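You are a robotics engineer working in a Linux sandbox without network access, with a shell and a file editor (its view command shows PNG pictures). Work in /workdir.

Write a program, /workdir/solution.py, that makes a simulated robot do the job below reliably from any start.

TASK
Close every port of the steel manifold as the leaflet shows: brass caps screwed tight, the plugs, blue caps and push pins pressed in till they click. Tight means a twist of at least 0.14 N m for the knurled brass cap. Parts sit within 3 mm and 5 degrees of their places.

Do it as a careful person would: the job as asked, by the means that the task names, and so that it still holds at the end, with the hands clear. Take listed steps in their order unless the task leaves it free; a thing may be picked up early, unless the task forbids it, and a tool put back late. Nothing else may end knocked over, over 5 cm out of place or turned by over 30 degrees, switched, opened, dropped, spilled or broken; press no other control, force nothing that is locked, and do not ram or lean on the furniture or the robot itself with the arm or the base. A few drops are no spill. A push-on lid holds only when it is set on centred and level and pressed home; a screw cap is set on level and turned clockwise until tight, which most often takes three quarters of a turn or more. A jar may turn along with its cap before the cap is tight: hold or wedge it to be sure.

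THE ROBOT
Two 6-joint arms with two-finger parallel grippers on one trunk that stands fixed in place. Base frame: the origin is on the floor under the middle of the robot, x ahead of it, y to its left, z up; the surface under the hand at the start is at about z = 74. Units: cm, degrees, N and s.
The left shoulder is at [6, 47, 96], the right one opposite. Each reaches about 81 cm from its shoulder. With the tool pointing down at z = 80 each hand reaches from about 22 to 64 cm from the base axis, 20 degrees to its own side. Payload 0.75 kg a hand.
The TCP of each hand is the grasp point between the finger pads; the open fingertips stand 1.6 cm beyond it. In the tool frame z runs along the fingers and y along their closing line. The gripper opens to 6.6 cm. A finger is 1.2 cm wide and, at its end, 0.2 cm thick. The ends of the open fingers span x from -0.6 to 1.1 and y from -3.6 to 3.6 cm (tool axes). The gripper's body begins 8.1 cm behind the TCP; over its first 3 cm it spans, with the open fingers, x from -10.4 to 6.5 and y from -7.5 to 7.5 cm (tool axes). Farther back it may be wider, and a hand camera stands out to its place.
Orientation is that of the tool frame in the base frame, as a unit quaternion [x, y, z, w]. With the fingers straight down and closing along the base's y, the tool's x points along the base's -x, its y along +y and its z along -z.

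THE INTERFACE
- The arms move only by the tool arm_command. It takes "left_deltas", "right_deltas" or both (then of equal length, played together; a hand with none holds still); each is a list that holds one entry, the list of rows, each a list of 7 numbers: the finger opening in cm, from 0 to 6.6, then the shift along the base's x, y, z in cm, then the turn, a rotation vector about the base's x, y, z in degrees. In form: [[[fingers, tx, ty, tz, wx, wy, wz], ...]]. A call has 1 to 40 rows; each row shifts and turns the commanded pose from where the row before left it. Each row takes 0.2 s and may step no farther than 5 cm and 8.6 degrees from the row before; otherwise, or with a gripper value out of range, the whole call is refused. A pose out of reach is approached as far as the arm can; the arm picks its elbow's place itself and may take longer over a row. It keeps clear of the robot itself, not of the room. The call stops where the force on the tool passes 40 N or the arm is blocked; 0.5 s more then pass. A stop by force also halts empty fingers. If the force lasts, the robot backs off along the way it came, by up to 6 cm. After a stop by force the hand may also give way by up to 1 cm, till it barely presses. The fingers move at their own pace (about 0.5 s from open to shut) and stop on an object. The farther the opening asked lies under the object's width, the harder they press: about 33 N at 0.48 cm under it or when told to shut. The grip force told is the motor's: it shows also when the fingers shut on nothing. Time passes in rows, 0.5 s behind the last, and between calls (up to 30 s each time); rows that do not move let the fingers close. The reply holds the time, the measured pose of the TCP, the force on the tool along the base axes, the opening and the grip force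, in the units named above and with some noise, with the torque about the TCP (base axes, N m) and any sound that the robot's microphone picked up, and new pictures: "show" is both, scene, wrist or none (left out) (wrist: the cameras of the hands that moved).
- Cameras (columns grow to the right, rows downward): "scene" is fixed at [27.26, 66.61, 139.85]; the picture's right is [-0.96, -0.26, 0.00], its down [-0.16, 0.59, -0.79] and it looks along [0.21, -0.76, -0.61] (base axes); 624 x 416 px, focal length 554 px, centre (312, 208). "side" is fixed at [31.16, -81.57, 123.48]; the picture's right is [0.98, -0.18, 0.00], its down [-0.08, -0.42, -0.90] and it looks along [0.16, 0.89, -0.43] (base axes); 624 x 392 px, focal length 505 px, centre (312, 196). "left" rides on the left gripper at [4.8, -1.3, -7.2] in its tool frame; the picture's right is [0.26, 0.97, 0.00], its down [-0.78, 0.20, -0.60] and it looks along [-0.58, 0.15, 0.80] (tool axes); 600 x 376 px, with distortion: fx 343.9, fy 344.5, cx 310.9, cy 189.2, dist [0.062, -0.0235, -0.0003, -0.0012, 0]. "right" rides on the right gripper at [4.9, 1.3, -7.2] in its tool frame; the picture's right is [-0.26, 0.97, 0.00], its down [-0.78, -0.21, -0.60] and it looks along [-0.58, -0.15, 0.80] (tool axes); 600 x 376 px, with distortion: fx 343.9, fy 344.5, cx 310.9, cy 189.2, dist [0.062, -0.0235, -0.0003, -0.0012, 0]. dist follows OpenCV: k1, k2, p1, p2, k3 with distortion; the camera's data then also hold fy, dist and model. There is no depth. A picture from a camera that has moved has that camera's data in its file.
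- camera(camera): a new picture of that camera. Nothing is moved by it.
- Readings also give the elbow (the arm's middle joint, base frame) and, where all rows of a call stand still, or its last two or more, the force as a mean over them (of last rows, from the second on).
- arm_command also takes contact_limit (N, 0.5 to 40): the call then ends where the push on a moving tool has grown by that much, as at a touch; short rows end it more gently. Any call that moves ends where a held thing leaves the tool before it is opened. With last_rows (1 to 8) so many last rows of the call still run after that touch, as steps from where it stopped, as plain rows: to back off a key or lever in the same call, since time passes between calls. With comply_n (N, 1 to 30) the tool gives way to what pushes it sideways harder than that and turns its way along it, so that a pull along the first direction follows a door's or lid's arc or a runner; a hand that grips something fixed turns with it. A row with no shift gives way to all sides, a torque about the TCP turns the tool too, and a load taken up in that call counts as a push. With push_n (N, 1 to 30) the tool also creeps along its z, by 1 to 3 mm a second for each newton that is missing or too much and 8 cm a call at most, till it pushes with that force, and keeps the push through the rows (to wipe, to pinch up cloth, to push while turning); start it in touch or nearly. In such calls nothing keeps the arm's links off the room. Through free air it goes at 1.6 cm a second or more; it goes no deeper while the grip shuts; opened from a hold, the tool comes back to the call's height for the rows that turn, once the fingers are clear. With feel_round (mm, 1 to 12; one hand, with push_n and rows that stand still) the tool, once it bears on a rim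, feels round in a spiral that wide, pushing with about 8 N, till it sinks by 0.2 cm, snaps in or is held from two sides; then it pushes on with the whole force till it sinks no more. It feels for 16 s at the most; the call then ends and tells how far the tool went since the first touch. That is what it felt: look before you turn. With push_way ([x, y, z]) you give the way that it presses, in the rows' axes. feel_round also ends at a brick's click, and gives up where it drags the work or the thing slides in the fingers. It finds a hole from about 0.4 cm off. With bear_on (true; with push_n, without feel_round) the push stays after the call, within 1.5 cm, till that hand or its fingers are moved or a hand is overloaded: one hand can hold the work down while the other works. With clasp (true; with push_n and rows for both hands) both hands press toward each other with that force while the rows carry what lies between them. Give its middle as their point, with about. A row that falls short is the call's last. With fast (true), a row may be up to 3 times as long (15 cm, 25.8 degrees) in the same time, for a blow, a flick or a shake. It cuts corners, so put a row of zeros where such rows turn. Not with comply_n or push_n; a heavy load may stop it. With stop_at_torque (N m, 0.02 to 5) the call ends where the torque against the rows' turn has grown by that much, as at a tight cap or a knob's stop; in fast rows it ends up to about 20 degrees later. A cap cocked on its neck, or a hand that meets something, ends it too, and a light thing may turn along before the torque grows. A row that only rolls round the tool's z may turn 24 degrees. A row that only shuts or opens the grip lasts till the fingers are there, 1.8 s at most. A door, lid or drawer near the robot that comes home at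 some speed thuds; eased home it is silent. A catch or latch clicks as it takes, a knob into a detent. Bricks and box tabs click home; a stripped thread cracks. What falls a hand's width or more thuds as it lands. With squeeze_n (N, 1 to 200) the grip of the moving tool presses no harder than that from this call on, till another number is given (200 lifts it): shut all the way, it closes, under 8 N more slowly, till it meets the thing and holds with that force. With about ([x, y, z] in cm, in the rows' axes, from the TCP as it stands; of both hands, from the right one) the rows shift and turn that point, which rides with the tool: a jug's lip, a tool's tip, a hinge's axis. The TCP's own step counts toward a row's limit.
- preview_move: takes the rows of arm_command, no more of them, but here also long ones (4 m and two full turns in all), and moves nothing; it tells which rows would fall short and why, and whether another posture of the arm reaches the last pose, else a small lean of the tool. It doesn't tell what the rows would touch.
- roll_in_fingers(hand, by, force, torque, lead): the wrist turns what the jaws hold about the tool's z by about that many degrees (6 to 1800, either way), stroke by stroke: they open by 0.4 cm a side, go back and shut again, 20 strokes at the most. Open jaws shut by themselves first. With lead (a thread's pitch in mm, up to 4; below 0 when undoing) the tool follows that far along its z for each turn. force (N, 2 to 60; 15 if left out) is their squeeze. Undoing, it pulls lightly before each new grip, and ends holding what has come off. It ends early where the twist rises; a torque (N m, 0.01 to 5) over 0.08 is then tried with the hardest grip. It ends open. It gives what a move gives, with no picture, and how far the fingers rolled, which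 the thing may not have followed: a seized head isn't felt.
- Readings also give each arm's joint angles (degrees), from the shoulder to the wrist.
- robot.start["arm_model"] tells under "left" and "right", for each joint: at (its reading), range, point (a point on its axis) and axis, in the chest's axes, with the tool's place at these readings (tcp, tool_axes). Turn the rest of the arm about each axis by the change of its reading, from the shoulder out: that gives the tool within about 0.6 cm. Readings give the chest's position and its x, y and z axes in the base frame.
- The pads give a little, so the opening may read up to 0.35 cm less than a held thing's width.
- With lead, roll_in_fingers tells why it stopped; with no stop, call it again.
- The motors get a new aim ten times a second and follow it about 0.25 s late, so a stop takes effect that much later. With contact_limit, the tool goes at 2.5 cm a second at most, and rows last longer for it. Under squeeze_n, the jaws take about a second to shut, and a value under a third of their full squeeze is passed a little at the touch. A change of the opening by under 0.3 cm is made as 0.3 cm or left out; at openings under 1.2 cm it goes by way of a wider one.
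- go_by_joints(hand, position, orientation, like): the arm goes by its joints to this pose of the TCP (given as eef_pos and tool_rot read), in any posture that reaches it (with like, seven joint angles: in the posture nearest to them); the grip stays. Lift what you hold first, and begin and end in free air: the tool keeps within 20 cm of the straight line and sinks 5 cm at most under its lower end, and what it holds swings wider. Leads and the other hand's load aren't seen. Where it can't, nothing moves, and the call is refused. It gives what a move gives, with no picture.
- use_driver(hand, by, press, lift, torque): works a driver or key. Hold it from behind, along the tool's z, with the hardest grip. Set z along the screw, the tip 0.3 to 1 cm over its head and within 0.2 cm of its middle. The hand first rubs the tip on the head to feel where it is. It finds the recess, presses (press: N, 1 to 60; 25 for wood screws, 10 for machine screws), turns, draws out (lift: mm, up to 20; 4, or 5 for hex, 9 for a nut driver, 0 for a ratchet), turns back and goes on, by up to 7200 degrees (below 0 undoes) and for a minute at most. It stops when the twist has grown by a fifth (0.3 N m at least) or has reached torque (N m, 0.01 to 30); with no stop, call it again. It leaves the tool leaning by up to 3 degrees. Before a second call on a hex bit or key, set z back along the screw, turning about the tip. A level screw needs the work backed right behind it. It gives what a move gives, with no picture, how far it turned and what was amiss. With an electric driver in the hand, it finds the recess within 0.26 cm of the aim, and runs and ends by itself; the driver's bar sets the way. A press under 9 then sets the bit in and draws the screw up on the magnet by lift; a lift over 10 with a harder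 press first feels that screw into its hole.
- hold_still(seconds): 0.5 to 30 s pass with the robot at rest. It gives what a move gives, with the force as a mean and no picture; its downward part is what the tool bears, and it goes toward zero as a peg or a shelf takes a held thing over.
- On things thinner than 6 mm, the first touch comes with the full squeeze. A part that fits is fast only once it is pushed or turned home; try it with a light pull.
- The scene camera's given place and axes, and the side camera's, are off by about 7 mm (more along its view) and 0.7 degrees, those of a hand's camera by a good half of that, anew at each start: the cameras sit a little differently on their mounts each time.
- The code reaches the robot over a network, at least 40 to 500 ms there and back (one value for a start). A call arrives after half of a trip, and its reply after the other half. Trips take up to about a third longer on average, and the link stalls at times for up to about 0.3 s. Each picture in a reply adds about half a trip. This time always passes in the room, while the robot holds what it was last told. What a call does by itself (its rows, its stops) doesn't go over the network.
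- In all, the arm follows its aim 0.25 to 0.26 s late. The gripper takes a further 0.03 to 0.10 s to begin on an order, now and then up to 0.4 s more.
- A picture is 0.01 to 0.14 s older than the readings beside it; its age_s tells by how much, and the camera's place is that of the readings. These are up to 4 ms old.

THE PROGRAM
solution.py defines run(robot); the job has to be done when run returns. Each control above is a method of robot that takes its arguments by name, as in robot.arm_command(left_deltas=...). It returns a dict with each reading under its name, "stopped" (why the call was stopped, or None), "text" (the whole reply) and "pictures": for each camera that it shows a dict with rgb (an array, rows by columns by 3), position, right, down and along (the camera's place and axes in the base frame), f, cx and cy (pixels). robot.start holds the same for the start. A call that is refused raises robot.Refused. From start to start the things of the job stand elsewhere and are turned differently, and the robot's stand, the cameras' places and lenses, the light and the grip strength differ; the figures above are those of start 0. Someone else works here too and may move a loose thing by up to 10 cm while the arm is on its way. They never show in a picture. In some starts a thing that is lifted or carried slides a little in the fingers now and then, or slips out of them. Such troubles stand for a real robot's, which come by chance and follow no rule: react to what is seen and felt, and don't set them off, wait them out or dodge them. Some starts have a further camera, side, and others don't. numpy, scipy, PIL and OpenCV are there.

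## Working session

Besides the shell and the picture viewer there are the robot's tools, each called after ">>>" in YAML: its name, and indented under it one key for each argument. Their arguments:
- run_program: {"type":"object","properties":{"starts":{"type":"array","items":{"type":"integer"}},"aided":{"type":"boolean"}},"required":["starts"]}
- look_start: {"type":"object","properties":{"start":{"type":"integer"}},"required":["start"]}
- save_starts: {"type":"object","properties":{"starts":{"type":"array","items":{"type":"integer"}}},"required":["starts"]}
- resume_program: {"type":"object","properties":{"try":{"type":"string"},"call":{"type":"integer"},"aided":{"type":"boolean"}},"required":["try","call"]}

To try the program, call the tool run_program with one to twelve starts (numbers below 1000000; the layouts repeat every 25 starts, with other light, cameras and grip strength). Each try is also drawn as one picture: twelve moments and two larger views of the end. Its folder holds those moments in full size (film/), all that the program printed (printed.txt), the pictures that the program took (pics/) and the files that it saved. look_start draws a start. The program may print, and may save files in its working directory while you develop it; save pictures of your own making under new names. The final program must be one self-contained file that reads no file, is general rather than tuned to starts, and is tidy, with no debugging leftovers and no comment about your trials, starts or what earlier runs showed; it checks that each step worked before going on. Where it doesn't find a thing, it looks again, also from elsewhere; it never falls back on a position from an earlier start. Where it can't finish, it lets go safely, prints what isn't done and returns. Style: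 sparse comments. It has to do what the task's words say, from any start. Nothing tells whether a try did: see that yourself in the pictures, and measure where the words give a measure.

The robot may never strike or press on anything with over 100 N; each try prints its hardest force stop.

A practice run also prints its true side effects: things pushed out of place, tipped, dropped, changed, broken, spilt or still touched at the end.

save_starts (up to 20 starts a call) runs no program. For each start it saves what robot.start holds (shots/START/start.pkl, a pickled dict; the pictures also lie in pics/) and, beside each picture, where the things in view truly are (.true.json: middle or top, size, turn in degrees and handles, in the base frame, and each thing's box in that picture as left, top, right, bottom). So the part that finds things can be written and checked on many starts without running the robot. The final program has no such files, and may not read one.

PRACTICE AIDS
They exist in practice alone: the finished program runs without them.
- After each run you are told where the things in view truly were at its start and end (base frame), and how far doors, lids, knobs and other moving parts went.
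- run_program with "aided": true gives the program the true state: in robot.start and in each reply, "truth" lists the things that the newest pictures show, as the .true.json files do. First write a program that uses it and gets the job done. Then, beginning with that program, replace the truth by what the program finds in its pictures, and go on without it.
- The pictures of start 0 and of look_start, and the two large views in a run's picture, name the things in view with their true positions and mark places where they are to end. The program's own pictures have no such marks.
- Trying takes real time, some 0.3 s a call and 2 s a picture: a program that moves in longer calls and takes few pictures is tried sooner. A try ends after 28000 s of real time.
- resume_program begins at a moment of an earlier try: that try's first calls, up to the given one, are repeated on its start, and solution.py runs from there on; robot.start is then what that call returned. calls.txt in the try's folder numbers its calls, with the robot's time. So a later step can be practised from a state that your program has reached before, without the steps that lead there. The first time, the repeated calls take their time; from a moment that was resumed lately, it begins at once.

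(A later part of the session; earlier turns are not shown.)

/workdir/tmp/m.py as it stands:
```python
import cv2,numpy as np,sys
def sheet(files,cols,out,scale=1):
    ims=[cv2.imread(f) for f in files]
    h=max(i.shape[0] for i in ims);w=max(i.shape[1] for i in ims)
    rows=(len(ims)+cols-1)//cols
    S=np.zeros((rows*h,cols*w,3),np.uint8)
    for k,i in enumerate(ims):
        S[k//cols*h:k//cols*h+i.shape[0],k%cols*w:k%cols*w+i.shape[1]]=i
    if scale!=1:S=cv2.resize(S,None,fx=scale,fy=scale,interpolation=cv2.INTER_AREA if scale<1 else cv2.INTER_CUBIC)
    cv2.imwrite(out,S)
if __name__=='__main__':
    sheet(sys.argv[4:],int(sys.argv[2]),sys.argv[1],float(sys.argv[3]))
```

View /workdir/tmp/a.png

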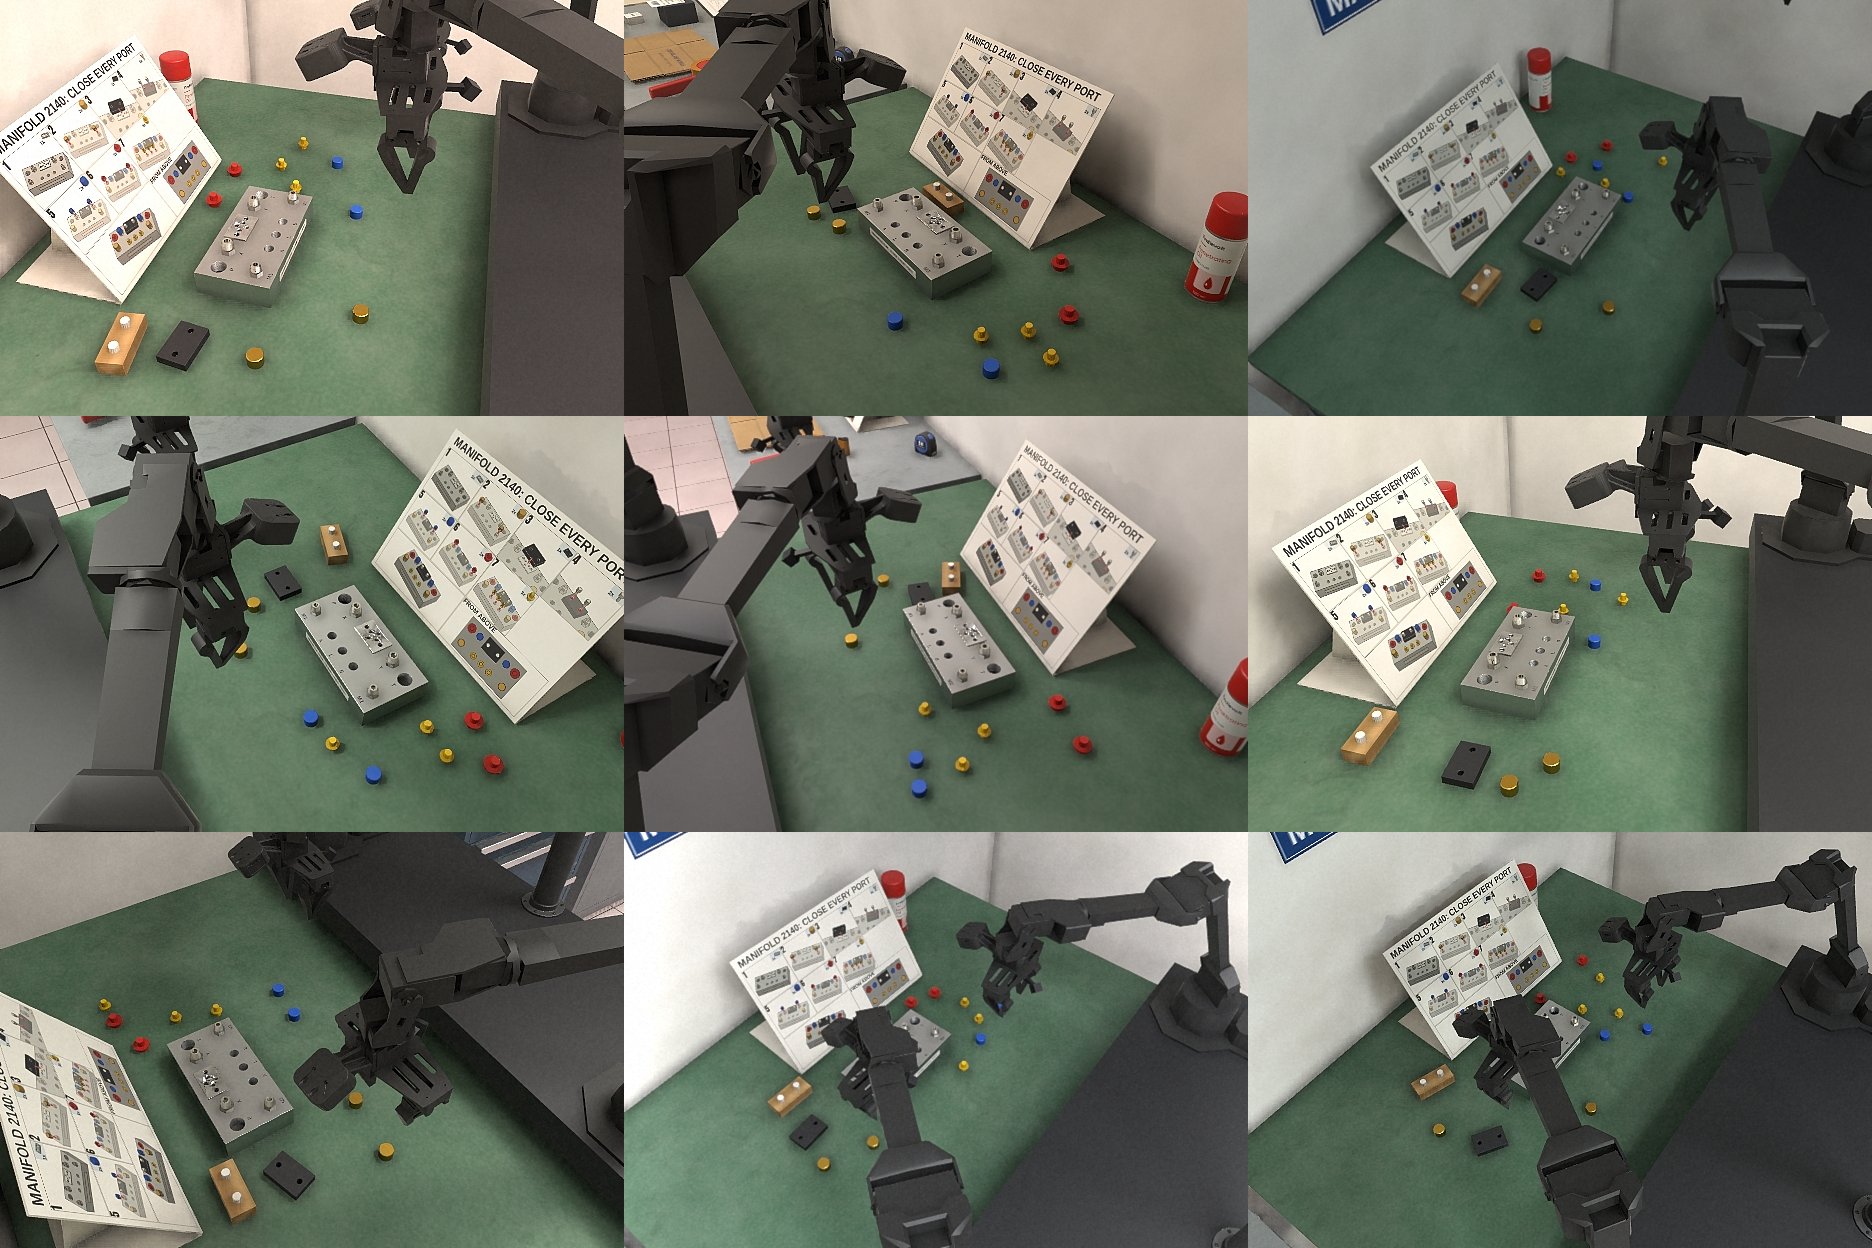

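View /workdir/tmp/b.png

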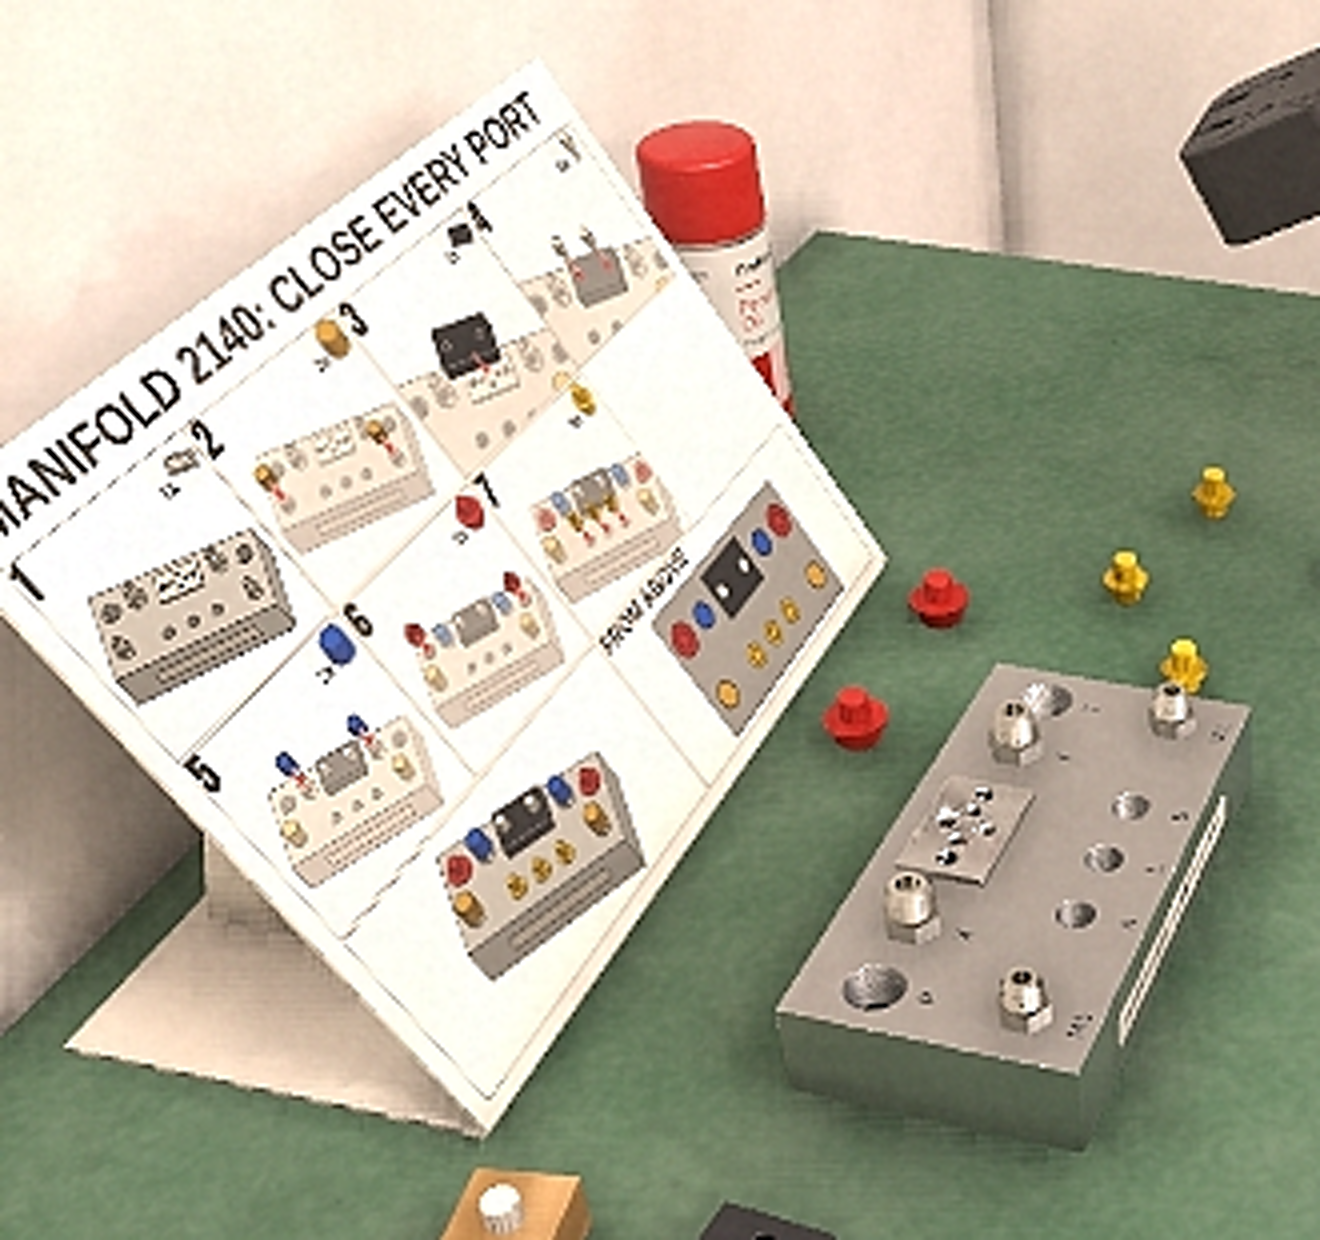

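```bash
cd /workdir; cat > tmp/st.py <<'E'
import json,glob,pickle,numpy as np
for s in range(40):
    th={}
    for f in glob.glob(f'shots/{s}/pics/*.true.json'):
        for t in json.load(open(f))['things']:
            th[(t['name'],tuple(t['centre']))]=t
    st=pickle.load(open(f'shots/{s}/start.pkl','rb'))
    print(s,list(st.get('pictures',{}).keys()) or [k for k in st if k in('scene','side','left','right')],st['left_eef_pos'],st['right_eef_pos'],st['chest position'])
    ab={'valve face cover':'cov','large port plug':'R','small port plug':'Y','thread cap':'B','knurled brass cap':'K','push pin':'P','steel manifold':'M'}
    print('    ',' '.join(f"{ab.get(k[0],k[0])}({t['centre'][0]:.0f},{t['centre'][1]:.0f}"+(f",{t['centre'][2]},{t['yaw']},{t['size']})" if ab.get(k[0]) in('M',) else f",{t['yaw']:.0f})" if ab.get(k[0]) in('cov',) else ')') for k,t in sorted(th.items())))
E
python3 tmp/st.py; python3 tmp/m.py tmp/a.png 4 0.8 shots/{1,2,3,4,5,6,7,8}/pics/000_{right,left}.png
```

```text
0 ['scene', 'right', 'left', 'side'] [31.17, 16.79, 106.94] [32.69, -13.32, 100.82] [0.01, 0.01, 96.0]
     K(36,11) K(48,23) R(69,-20) R(69,-9) P(67,28) P(68,24) Y(55,-17) Y(58,-33) Y(60,-24) M(56,1,77.3,-90.0,[24.0, 12.5, 6.7]) B(42,-13) B(49,-29) cov(59,24,-94)
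1 ['scene', 'right', 'left', 'side'] [37.51, 18.45, 99.9] [33.34, -11.48, 103.54] [-0.0, -0.0, 95.98]
     K(44,21) K(46,14) R(64,-27) R(72,-17) P(67,8) P(67,12) push pin holder(67,10) Y(51,-22) Y(56,-31) Y(57,-26) M(56,1,77.3,-90.0,[24.0, 12.5, 6.7]) B(42,-12) B(48,-28) cov(51,23,-104)
2 ['scene', 'right', 'left', 'side'] [26.64, 11.34, 107.5] [34.22, -69.93, 107.16] [-0.01, -0.01, 95.99]
     K(38,16) K(49,28) R(62,-28) R(68,-19) P(64,28) P(64,23) Y(47,-30) Y(56,-15) Y(68,-13) M(56,1,77.3,-90.0,[24.0, 12.5, 6.7]) B(49,-14) B(61,-20) cov(54,19,-97)
3 ['scene', 'right', 'left', 'side'] [35.01, 22.88, 104.48] [27.94, -7.14, 108.59] [0.0, -0.0, 95.99]
     K(38,12) K(44,20) R(64,-27) R(66,-19) P(65,25) P(66,29) push pin holder(66,27) Y(43,-12) Y(58,-22) Y(58,-16) M(56,1,77.3,-90.0,[24.0, 12.5, 6.7]) B(43,-6) B(46,-19) cov(52,23,-89)
4 ['scene', 'right', 'left', 'side'] [35.67, 21.87, 105.56] [33.94, -9.55, 103.38] [-0.01, -0.0, 96.0]
     K(38,12) K(50,28) R(66,-27) R(67,-18) P(63,20) P(65,24) push pin holder(64,22) Y(45,-10) Y(46,-22) Y(52,-18) M(56,1,77.3,-90.0,[24.0, 12.5, 6.7]) B(38,-23) B(40,-18) cov(56,20,-101)
5 ['scene', 'right', 'left', 'side'] [32.21, 14.74, 102.91] [34.22, -8.04, 96.38] [-0.01, -0.01, 95.99]
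     K(44,21) K(49,27) R(63,-29) R(63,-14) P(72,26) P(72,22) Y(43,-25) Y(54,-17) Y(55,-31) M(56,1,77.3,-90.0,[24.0, 12.5, 6.7]) B(45,-9) B(50,-30) cov(56,25,-88)
6 ['scene', 'right', 'left', 'side'] [45.62, 29.63, 99.8] [33.47, -11.05, 98.55] [-0.0, 0.01, 96.02]
     K(38,15) K(40,26) R(66,-16) R(68,-25) P(64,17) P(64,21) push pin holder(64,19) Y(50,-17) Y(57,-19) Y(68,-30) M(56,1,77.3,-90.0,[24.0, 12.5, 6.7]) B(36,-16) B(37,-8) cov(55,21,-72)
7 ['scene', 'right', 'left', 'side'] [39.71, 20.48, 98.75] [34.1, -8.76, 103.16] [-0.01, 0.01, 96.0]
     K(46,20) K(51,30) R(63,-21) R(65,-15) P(68,21) P(68,26) push pin holder(68,23) Y(43,-7) Y(49,-21) Y(55,-23) M(56,1,77.3,-90.0,[24.0, 12.5, 6.7]) B(45,-16) B(46,-28) cov(59,27,-88)
8 ['scene', 'right', 'left', 'side'] [42.08, 23.86, 100.53] [34.3, -8.01, 102.14] [-0.0, -0.0, 95.99]
     K(37,7) K(61,31) R(65,-30) R(66,-12) P(70,20) P(71,25) push pin holder(70,23) Y(47,-20) Y(55,-16) Y(57,-27) M(56,1,77.3,-90.0,[24.0, 12.5, 6.7]) B(38,-20) B(46,-12) cov(50,26,-122)
9 ['scene', 'right', 'left', 'side'] [26.49, 11.84, 107.31] [34.03, -9.04, 101.65] [-0.01, -0.01, 96.01]
     K(39,11) K(48,18) R(62,-20) R(74,-22) P(65,21) P(65,26) Y(44,-26) Y(46,-11) Y(49,-23) M(56,1,77.3,-90.0,[24.0, 12.5, 6.7]) B(41,-12) B(62,-25) cov(55,21,-124)
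10 ['scene', 'right', 'left', 'side'] [34.09, 9.3, 102.25] [30.88, -73.29, 101.44] [-0.01, -0.0, 95.99]
     K(38,-2) K(55,21) R(62,-28) R(69,-27) P(65,19) P(66,15) push pin holder(66,17) Y(55,-42) Y(64,-38) Y(69,-17) M(56,-9,77.3,-90.0,[24.0, 12.5, 6.7]) B(38,-25) B(47,-31) cov(53,12,-54)
11 ['scene', 'right', 'left', 'side'] [34.18, 24.0, 103.34] [33.9, -9.34, 102.27] [-0.01, 0.01, 96.0]
     K(46,11) K(48,28) R(66,-6) R(74,-24) P(64,24) P(65,28) push pin holder(65,26) Y(46,-8) Y(50,-20) Y(60,-22) M(56,1,77.3,-90.0,[24.0, 12.5, 6.7]) B(36,-13) B(62,-30) cov(51,20,-114)
12 ['scene', 'right', 'left', 'side'] [26.28, 12.16, 108.87] [32.36, -14.17, 105.19] [0.0, -0.0, 96.0]
     K(44,19) K(50,19) R(61,-24) R(64,-16) P(66,24) P(69,20) Y(46,-22) Y(52,-22) Y(66,-28) M(56,1,77.3,-90.0,[24.0, 12.5, 6.7]) B(43,-13) B(49,-28) cov(57,19,-105)
13 ['scene', 'right', 'left', 'side'] [31.31, 16.52, 107.37] [41.61, -76.57, 97.8] [0.0, 0.01, 96.0]
     K(43,19) K(48,20) R(62,-28) R(66,-17) P(67,23) P(68,27) Y(54,-30) Y(57,-18) Y(60,-23) M(56,1,77.3,-90.0,[24.0, 12.5, 6.7]) B(43,-14) B(48,-23) cov(58,26,-78)
14 ['scene', 'right', 'left', 'side'] [31.18, 16.74, 107.48] [35.22, -68.35, 99.77] [0.01, -0.01, 95.98]
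     K(46,14) K(55,32) R(62,-20) R(64,-30) P(67,28) P(67,24) Y(53,-21) Y(55,-28) Y(61,-14) M(56,1,77.3,-90.0,[24.0, 12.5, 6.7]) B(41,-22) B(41,-6) cov(52,25,-103)
15 ['scene', 'right', 'left', 'side'] [31.41, 16.31, 107.6] [39.0, -14.53, 96.48] [-0.0, -0.01, 95.99]
     K(42,11) K(54,29) R(65,-22) R(68,-17) P(67,17) P(67,21) Y(43,-11) Y(56,-18) Y(61,-34) M(56,1,77.3,-90.0,[24.0, 12.5, 6.7]) B(47,-19) B(49,-30) cov(57,19,-64)
16 ['scene', 'right', 'left', 'side'] [26.56, 11.7, 107.27] [33.4, -11.33, 101.26] [0.01, -0.01, 96.01]
     K(44,24) K(46,8) R(63,-16) R(68,-18) P(63,27) P(65,23) Y(46,-20) Y(59,-24) Y(62,-32) M(56,1,77.3,-90.0,[24.0, 12.5, 6.7]) B(40,-24) B(52,-14) cov(54,25,-59)
17 ['scene', 'right', 'left', 'side'] [31.0, 17.16, 106.06] [33.38, -11.37, 102.03] [-0.0, 0.02, 96.0]
     K(38,17) K(48,20) R(63,-18) R(64,-24) P(64,18) P(64,22) Y(49,-14) Y(57,-18) Y(61,-33) M(56,1,77.3,-90.0,[24.0, 12.5, 6.7]) B(38,-16) B(49,-23) cov(56,27,-100)
18 ['scene', 'right', 'left', 'side'] [26.23, 12.28, 106.77] [33.13, -12.1, 104.0] [-0.01, 0.01, 96.0]
     K(38,14) K(45,17) R(68,-24) R(69,-10) P(68,23) P(69,28) Y(53,-18) Y(58,-18) Y(68,-16) M(56,1,77.3,-90.0,[24.0, 12.5, 6.7]) B(38,-25) B(43,-19) cov(55,23,-115)
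19 ['scene', 'right', 'left', 'side'] [37.93, 17.37, 98.83] [38.14, -16.83, 98.52] [0.02, -0.0, 95.99]
     K(37,13) K(48,29) R(63,-20) R(70,-20) P(66,17) P(67,21) push pin holder(67,19) Y(51,-19) Y(56,-25) Y(57,-33) M(56,1,77.3,-90.0,[24.0, 12.5, 6.7]) B(40,-18) B(45,-23) cov(55,19,-113)
20 ['scene', 'right', 'left', 'side'] [36.63, 20.09, 102.27] [33.11, -12.21, 99.92] [0.01, 0.01, 95.98]
     K(46,20) K(46,13) R(64,-16) R(64,-23) P(66,22) P(68,27) push pin holder(67,25) Y(49,-30) Y(53,-24) Y(56,-15) M(56,1,77.3,-90.0,[24.0, 12.5, 6.7]) B(47,-8) B(52,-18) cov(56,22,-120)
21 ['scene', 'right', 'left', 'side'] [32.22, 14.63, 102.26] [32.17, -14.6, 103.82] [-0.0, -0.01, 96.0]
     K(41,18) K(48,18) R(63,-19) R(72,-27) P(64,25) P(65,30) push pin holder(65,27) Y(45,-12) Y(46,-19) Y(51,-26) M(56,1,77.3,-90.0,[24.0, 12.5, 6.7]) B(36,-15) B(52,-16) cov(55,22,-87)
22 ['scene', 'right', 'left', 'side'] [30.4, 18.17, 109.39] [34.25, -7.97, 96.39] [0.01, -0.01, 96.0]
     K(42,14) K(56,31) R(63,-15) R(72,-22) P(64,30) P(64,26) Y(52,-15) Y(53,-30) Y(58,-16) M(56,1,77.3,-90.0,[24.0, 12.5, 6.7]) B(40,-16) B(49,-24) cov(52,20,-105)
23 ['scene', 'right', 'left', 'side'] [37.09, 19.22, 99.14] [32.55, -13.63, 101.97] [0.01, 0.0, 96.01]
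     K(38,27) K(46,22) R(64,-16) R(64,-26) P(64,25) P(65,29) push pin holder(64,27) Y(50,-15) Y(58,-24) Y(64,-20) M(56,1,77.3,-90.0,[24.0, 12.5, 6.7]) B(41,-17) B(48,-22) cov(57,23,-83)
24 ['scene', 'right', 'left', 'side'] [36.18, 20.95, 101.96] [32.8, -13.02, 103.03] [-0.01, 0.01, 95.99]
     K(41,19) K(45,13) R(64,-16) R(66,-22) P(66,21) P(66,25) push pin holder(66,23) Y(47,-17) Y(50,-23) Y(52,-19) M(56,1,77.3,-90.0,[24.0, 12.5, 6.7]) B(35,-11) B(41,-12) cov(52,26,-66)
25 ['scene', 'right', 'left', 'side'] [32.37, 14.27, 102.32] [38.92, -14.74, 96.44] [0.0, 0.01, 96.01]
     K(36,11) K(48,23) R(69,-20) R(69,-9) P(67,28) P(68,24) Y(55,-17) Y(58,-33) Y(60,-24) M(56,1,77.3,-90.0,[24.0, 12.5, 6.7]) B(42,-13) B(49,-29) cov(59,24,-94)
26 ['scene', 'right', 'left', 'side'] [30.99, 17.12, 107.37] [38.92, -14.76, 96.47] [0.01, 0.0, 96.01]
     K(44,21) K(46,14) R(64,-27) R(72,-17) P(67,8) P(67,12) push pin holder(67,10) Y(51,-22) Y(56,-31) Y(57,-26) M(56,1,77.3,-90.0,[24.0, 12.5, 6.7]) B(42,-12) B(48,-28) cov(51,23,-104)
27 ['scene', 'right', 'left', 'side'] [38.7, 15.55, 96.47] [41.94, -76.25, 100.61] [0.01, -0.01, 95.99]
     K(38,16) K(49,28) R(62,-28) R(68,-19) leaflet(81,6) P(64,28) P(64,23) push pin holder(64,26) Y(47,-30) Y(56,-15) Y(68,-13) M(56,1,77.3,-90.0,[24.0, 12.5, 6.7]) B(49,-14) B(61,-20) cov(54,19,-97)
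28 ['scene', 'right', 'left', 'side'] [42.24, 25.58, 100.72] [27.69, -8.07, 104.56] [-0.0, 0.01, 96.01]
     K(38,12) K(44,20) R(64,-27) R(66,-19) P(65,25) P(66,29) push pin holder(66,27) Y(43,-12) Y(58,-22) Y(58,-16) M(56,1,77.3,-90.0,[24.0, 12.5, 6.7]) B(43,-6) B(46,-19) cov(52,23,-89)
29 ['scene', 'right', 'left', 'side'] [35.57, 22.0, 105.89] [32.94, -12.65, 104.72] [-0.02, 0.0, 96.0]
     K(38,12) K(50,28) R(66,-27) R(67,-18) P(63,20) P(65,24) push pin holder(64,22) Y(45,-10) Y(46,-22) Y(52,-18) M(56,1,77.3,-90.0,[24.0, 12.5, 6.7]) B(38,-23) B(40,-18) cov(56,20,-101)
30 ['scene', 'right', 'left', 'side'] [36.07, 21.19, 104.93] [34.29, -7.71, 96.4] [-0.0, 0.0, 96.01]
     K(44,21) K(49,27) R(63,-29) R(63,-14) P(72,26) P(72,22) Y(43,-25) Y(54,-17) Y(55,-31) M(56,1,77.3,-90.0,[24.0, 12.5, 6.7]) B(45,-9) B(50,-30) cov(56,25,-88)
31 ['scene', 'right', 'left', 'side'] [35.68, 21.8, 106.67] [34.86, -68.86, 100.14] [-0.03, -0.02, 96.02]
     K(38,15) K(40,26) R(66,-16) R(68,-25) P(64,17) P(64,21) push pin holder(64,19) Y(50,-17) Y(57,-19) Y(68,-30) M(56,1,77.3,-90.0,[24.0, 12.5, 6.7]) B(36,-16) B(37,-8) cov(55,21,-72)
32 ['scene', 'right', 'left', 'side'] [31.89, 15.35, 103.49] [33.0, -12.4, 98.89] [0.02, 0.0, 96.0]
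     K(46,20) K(51,30) R(63,-21) R(65,-15) P(68,21) P(68,26) Y(43,-7) Y(49,-21) Y(55,-23) M(56,1,77.3,-90.0,[24.0, 12.5, 6.7]) B(45,-16) B(46,-28) cov(59,27,-88)
33 ['scene', 'right', 'left', 'side'] [30.67, 17.78, 109.5] [33.77, -9.95, 100.18] [-0.01, -0.01, 95.99]
     K(37,7) K(61,31) R(65,-30) R(66,-12) P(70,20) P(71,25) Y(47,-20) Y(55,-16) Y(57,-27) M(56,1,77.3,-90.0,[24.0, 12.5, 6.7]) B(38,-20) B(46,-12) cov(50,26,-122)
34 ['scene', 'right', 'left', 'side'] [31.08, 17.03, 106.24] [32.4, -14.11, 101.83] [0.01, 0.01, 96.02]
     K(39,11) K(48,18) R(62,-20) R(74,-22) P(65,21) P(65,25) Y(44,-26) Y(46,-11) Y(49,-23) M(56,1,77.3,-90.0,[24.0, 12.5, 6.7]) B(41,-12) B(62,-25) cov(55,21,-124)
35 ['scene', 'right', 'left', 'side'] [33.61, 10.85, 98.8] [32.14, -14.53, 100.18] [-0.02, 0.0, 96.01]
     K(38,-2) K(55,21) R(62,-28) R(69,-27) P(65,19) P(66,15) push pin holder(66,17) Y(55,-42) Y(64,-38) Y(69,-16) M(56,-9,77.3,-90.0,[24.0, 12.5, 6.7]) B(38,-25) B(47,-31) cov(53,12,-54)
36 ['scene', 'right', 'left', 'side'] [36.95, 19.44, 100.85] [33.54, -10.73, 101.56] [-0.01, 0.0, 96.01]
     K(46,11) K(48,28) R(66,-6) R(74,-24) P(64,24) P(65,28) push pin holder(65,26) Y(46,-8) Y(50,-20) Y(60,-22) M(56,1,77.3,-90.0,[24.0, 12.5, 6.7]) B(36,-13) B(62,-30) cov(51,20,-114)
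37 ['scene', 'right', 'left', 'side'] [33.25, 11.95, 103.82] [32.88, -71.21, 99.04] [0.0, -0.01, 96.02]
     K(44,19) K(50,19) R(61,-24) R(64,-16) P(66,24) P(69,20) Y(46,-22) Y(52,-22) Y(66,-28) M(56,1,77.3,-90.0,[24.0, 12.5, 6.7]) B(43,-13) B(49,-28) cov(57,19,-105)
38 ['scene', 'right', 'left', 'side'] [30.29, 18.37, 107.09] [33.16, -11.95, 100.17] [-0.01, -0.01, 96.01]
     K(43,19) K(48,20) R(62,-28) R(66,-17) P(67,23) P(68,27) Y(54,-30) Y(57,-18) Y(60,-23) M(56,1,77.3,-90.0,[24.0, 12.5, 6.7]) B(43,-14) B(48,-23) cov(58,26,-78)
39 ['scene', 'right', 'left', 'side'] [37.27, 23.8, 101.4] [33.56, -10.54, 99.34] [0.01, 0.01, 96.02]
     K(46,14) K(55,32) R(62,-20) R(64,-30) P(67,28) P(67,24) push pin holder(67,26) Y(53,-21) Y(55,-28) Y(61,-14) M(56,1,77.3,-90.0,[24.0, 12.5, 6.7]) B(41,-22) B(41,-6) cov(52,25,-103)
```

View /workdir/tmp/a.png

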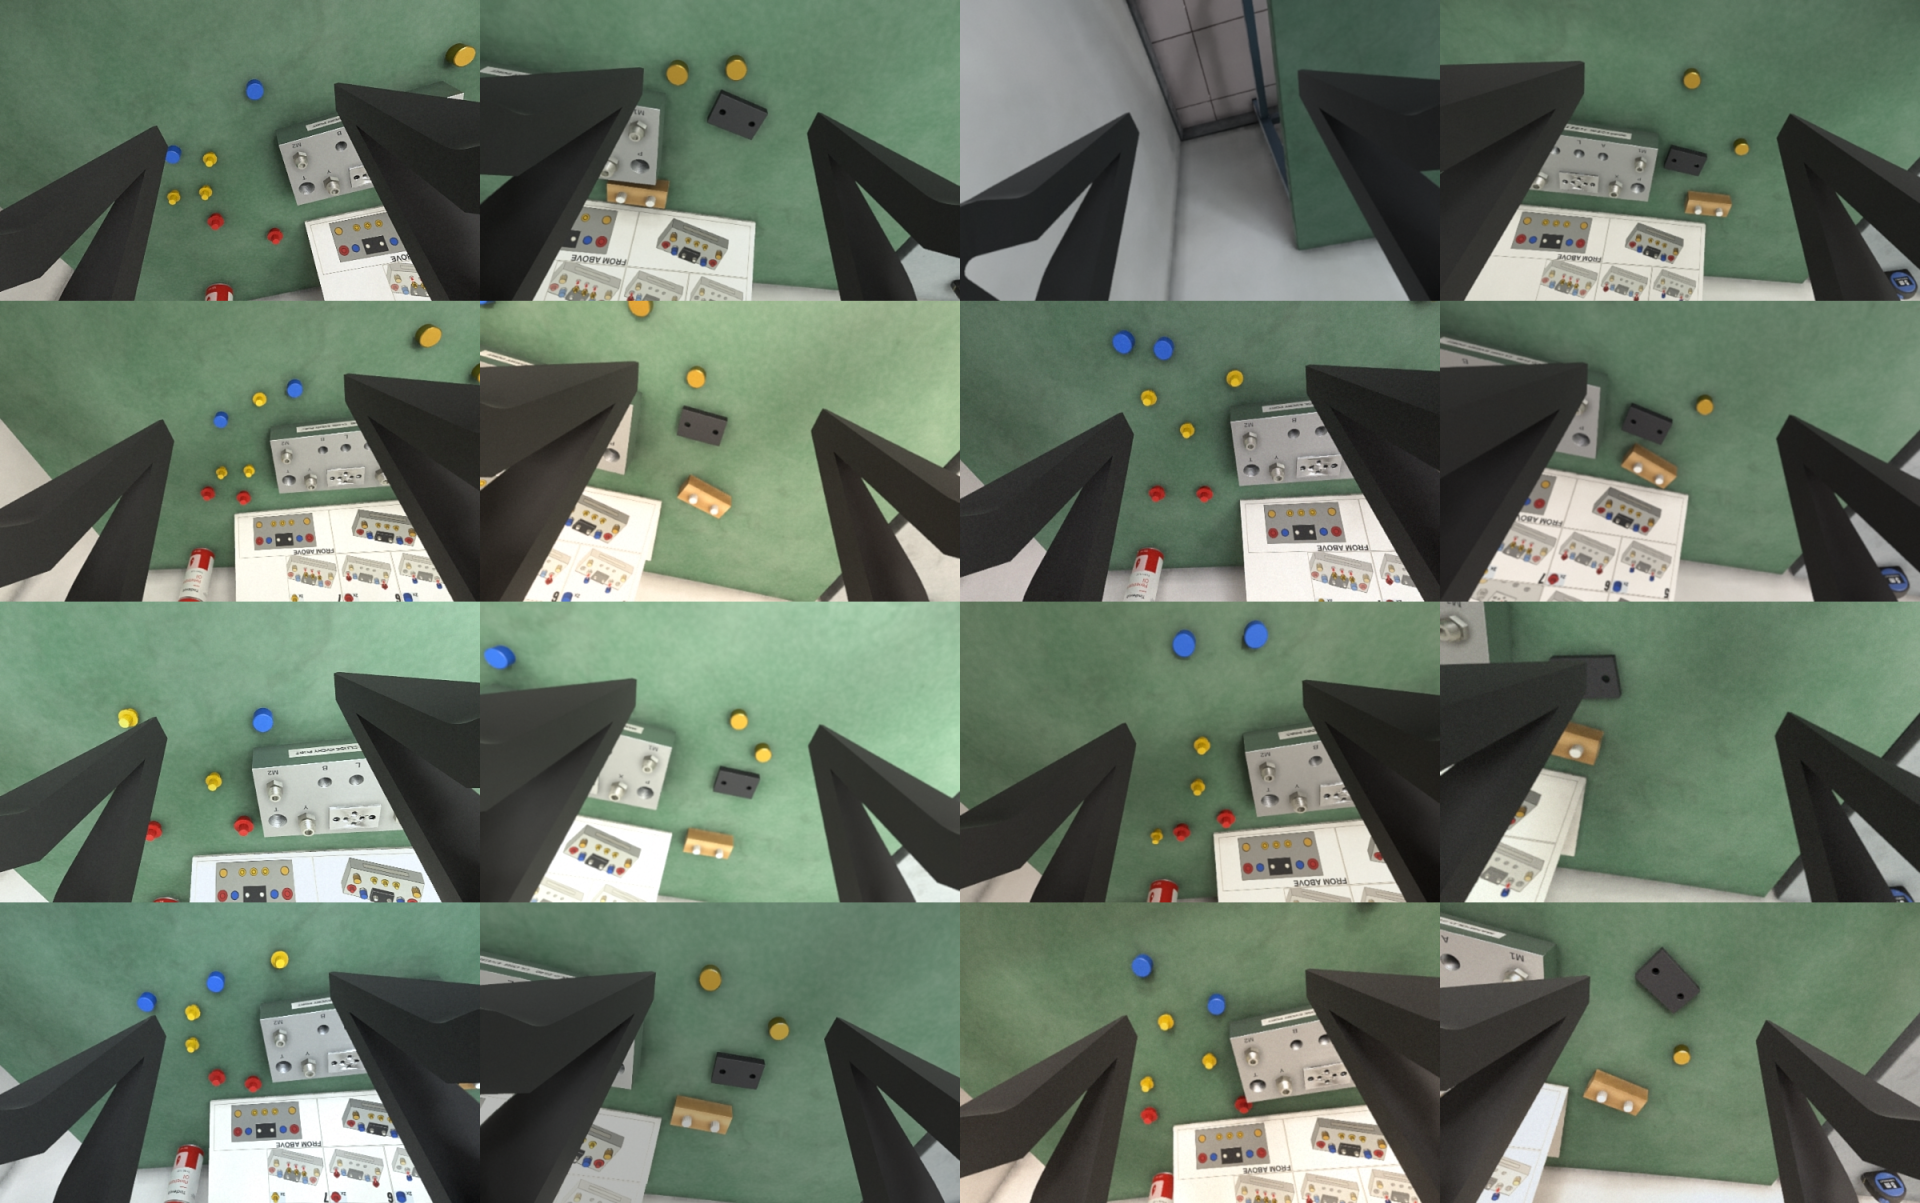

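```bash
cd /workdir; cat > solution.py <<'E'
import numpy as np, pickle, time
from scipy.spatial.transform import Rotation as Rot
LOG=[]
def run(robot):
    st=dict(robot.start)
    print([k for k in st]); print(st.get('truth'))
    cur=dict(st)
    def call(name,**kw):
        r=getattr(robot,name)(**kw); LOG.append((name,kw,r)); cur.update(r); print(name,r['text']); return r
    D=Rot.from_quat([0,1,0,0])
    def goto(h,p,R,w=6.6,show=None):
        p0=np.array(cur[h+'_eef_pos']);R0=Rot.from_quat(cur[h+'_tool_rot'])
        d=np.array(p)-p0; rv=(R*R0.inv()).as_rotvec(degrees=True)
        n=int(max(np.linalg.norm(d)/2.5,np.linalg.norm(rv)/6))+1
        rows=[[w,*(d/n),*(rv/n)]]*n+[[w,0,0,0,0,0,0]]*2
        kw={h+'_deltas':[rows]}
        if show: kw['show']=show
        print('GOTO',h,p)
        return call('arm_command',**kw)
    goto('left',[35,25,100],D)
    goto('right',[45,-3,95],D,show='both')
    goto('right',[52,-1,90],D,show='wrist')
    goto('right',[56,0,86],D,show='wrist')
    goto('right',[56,0,86],D,w=0,show='wrist')
    goto('right',[56,0,86],D,w=2,show='wrist')
    goto('right',[56,-8,85],D,w=4,show='wrist')
    goto('right',[56,8,85],D,w=6.6,show='both')
    goto('right',[60,0,95],Rot.from_euler('y',25,degrees=True)*D,w=6.6,show='both')
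    goto('right',[53,-17,82],D,show='wrist')
    goto('right',[66,-10,85],D,show='both')
    goto('right',[40,-20,100],D)
    goto('left',[48,23,80],D,show='wrist')
    goto('left',[57,23,82],D,show='wrist')
    goto('left',[65,25,83],D,show='both')
    goto('left',[56,1,87],D,show='both')
    goto('left',[56,1,87],D,w=0,show='wrist')
    pickle.dump((st,LOG),open('log.pkl','wb'))
E
```

```text
(no output)
```

>>> run_program:
  starts: [0]
  aided: true

```text
start 0: the program ran to its end; ended at 32 s after 17 calls; force stops 0; side effects: none; picture: runs/003_start0/film.png
truly, at the start (base frame, cm): valve face cover middle [59.1, 23.6, 74.7], turned -94.0 degrees; large port plug middle [68.7, -9.1, 75.3], turned -77.0 degrees; large port plug middle [68.7, -19.7, 75.3], turned -106.0 degrees; small port plug middle [54.7, -17.3, 75.3], turned -106.0 degrees; small port plug middle [60.0, -24.0, 75.3], turned -63.0 degrees; small port plug middle [58.0, -33.4, 75.3], turned -85.0 degrees; thread cap middle [41.6, -13.3, 74.8], turned -110.0 degrees; thread cap middle [49.0, -28.6, 74.8], turned -75.0 degrees; knurled brass cap middle [35.6, 11.0, 74.9], turned -79.0 degrees; knurled brass cap middle [48.2, 23.0, 74.9], turned -63.0 degrees; push pin middle [67.0, 28.2, 76.2], turned -80.0 degrees; push pin middle [67.8, 23.9, 76.2], turned -80.0 degrees; steel manifold middle [55.7, 1.0, 77.3], turned -90.0 degrees
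truly, at the end (base frame, cm): valve face cover middle [59.1, 23.6, 74.7], turned -94.0 degrees; large port plug middle [68.7, -9.1, 75.3], turned -77.0 degrees; large port plug middle [68.7, -19.7, 75.3], turned -106.0 degrees; small port plug middle [54.7, -17.3, 75.3], turned -106.0 degrees; small port plug middle [60.0, -24.0, 75.3], turned -63.0 degrees; small port plug middle [58.0, -33.4, 75.3], turned -85.0 degrees; thread cap middle [41.6, -13.3, 74.8], turned -110.0 degrees; thread cap middle [49.0, -28.6, 74.8], turned -75.0 degrees; knurled brass cap middle [35.6, 11.0, 74.9], turned -79.0 degrees; knurled brass cap middle [48.2, 23.0, 74.9], turned -63.0 degrees; push pin middle [67.0, 28.2, 76.2], turned -80.0 degrees; push pin middle [67.8, 23.9, 76.2], turned -80.0 degrees; push pin holder middle [67.4, 26.0, 75.3], turned -80.0 degrees; steel manifold middle [55.7, 1.0, 77.3], turned -90.0 degrees; leaflet middle [82.3, -2.1, 87.3], turned -88.0 degrees
33.9, 35.61, 101.02]
left hand out of reach, approached as far as the arm can: row 3 (row 3: joint 2 at its end (1 is at the shoulder); short by 1.3 cm and 0.0 degrees)
right_eef_pos: [40.44, -20.21, 99.73]
right_tool_rot: [0.0, 1.0, -0.002, -0.003]
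right_wrist_force: [3.9, 2.1, -0.5]
right_torque: [0.11, -0.06, 0.06]
right_grip_width: 6.61
right_gripper_force: 0.0
right_joint angles: [37.8, 15.9, 0.0, 80.7, 0.1, 83.7, 37.8]
right_elbow: [17.01, -38.4, 123.21]
left joints allow a turn about the tool's z of: [190.0, -150.0]
chest position: [0.01, 0.01, 96.0]
chest axes: [[1.0, 0.0, 0.0], [0.0, 1.0, 0.0], [0.0, 0.0, 1.0]]
GOTO left [56, 1, 87]
arm_command t: 30.4
left_eef_pos: [61.46, 23.21, 82.56]
left_tool_rot: [0.003, 1.0, -0.002, 0.004]
left_wrist_force: [-7.8, 4.1, 1.1]
left_torque: [-0.02, -0.1, -0.14]
left_grip_width: 6.61
left_gripper_force: 0.0
left_joint angles: [23.2, 70.4, 0.0, 15.6, 0.0, 93.5, 22.9]
left_elbow: [33.79, 35.11, 100.49]
left hand out of reach, approached as far as the arm can: row 1 (row 1: joint 2 at its end (1 is at the shoulder); short by 1.3 cm and 0.0 degrees)
right_eef_pos: [40.43, -20.21, 99.74]
right_tool_rot: [0.0, 1.0, -0.002, -0.003]
right_wrist_force: [5.0, 1.8, -0.8]
right_torque: [0.11, -0.07, 0.08]
right_grip_width: 6.61
right_gripper_force: 0.0
right_joint angles: [37.9, 15.9, 0.0, 80.8, 0.1, 83.7, 37.8]
right_elbow: [17.01, -38.4, 123.21]
left joints allow a turn about the tool's z of: [190.0, -150.0]
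chest position: [0.01, 0.01, 96.0]
chest axes: [[1.0, 0.0, 0.0], [0.0, 1.0, 0.0], [0.0, 0.0, 1.0]]
GOTO left [56, 1, 87]
arm_command t: 32.2
left_eef_pos: [61.2, 22.38, 82.73]
left_tool_rot: [0.0, 1.0, -0.002, 0.006]
left_wrist_force: [-1.0, 0.6, 1.2]
left_torque: [0.1, -0.04, -0.03]
left_grip_width: 0.0
left_gripper_force: 24.9
left_joint angles: [24.1, 71.1, 0.0, 13.8, -0.1, 94.4, 24.1]
left_elbow: [33.69, 34.59, 100.1]
left hand out of reach, approached as far as the arm can: row 1 (row 1: joint 2 at its end (1 is at the shoulder); short by 1.3 cm and 0.0 degrees)
right_eef_pos: [40.42, -20.21, 99.75]
right_tool_rot: [0.0, 1.0, -0.002, -0.003]
right_wrist_force: [4.2, 2.7, -0.3]
right_torque: [0.08, -0.07, 0.05]
right_grip_width: 6.61
right_gripper_force: 0.1
right_joint angles: [37.9, 15.9, 0.0, 80.8, 0.1, 83.7, 37.8]
right_elbow: [17.01, -38.4, 123.21]
left joints allow a turn about the tool's z of: [200.0, -150.0]
chest position: [0.01, 0.01, 96.0]
chest axes: [[1.0, 0.0, 0.0], [0.0, 1.0, 0.0], [0.0, 0.0, 1.0]]
```

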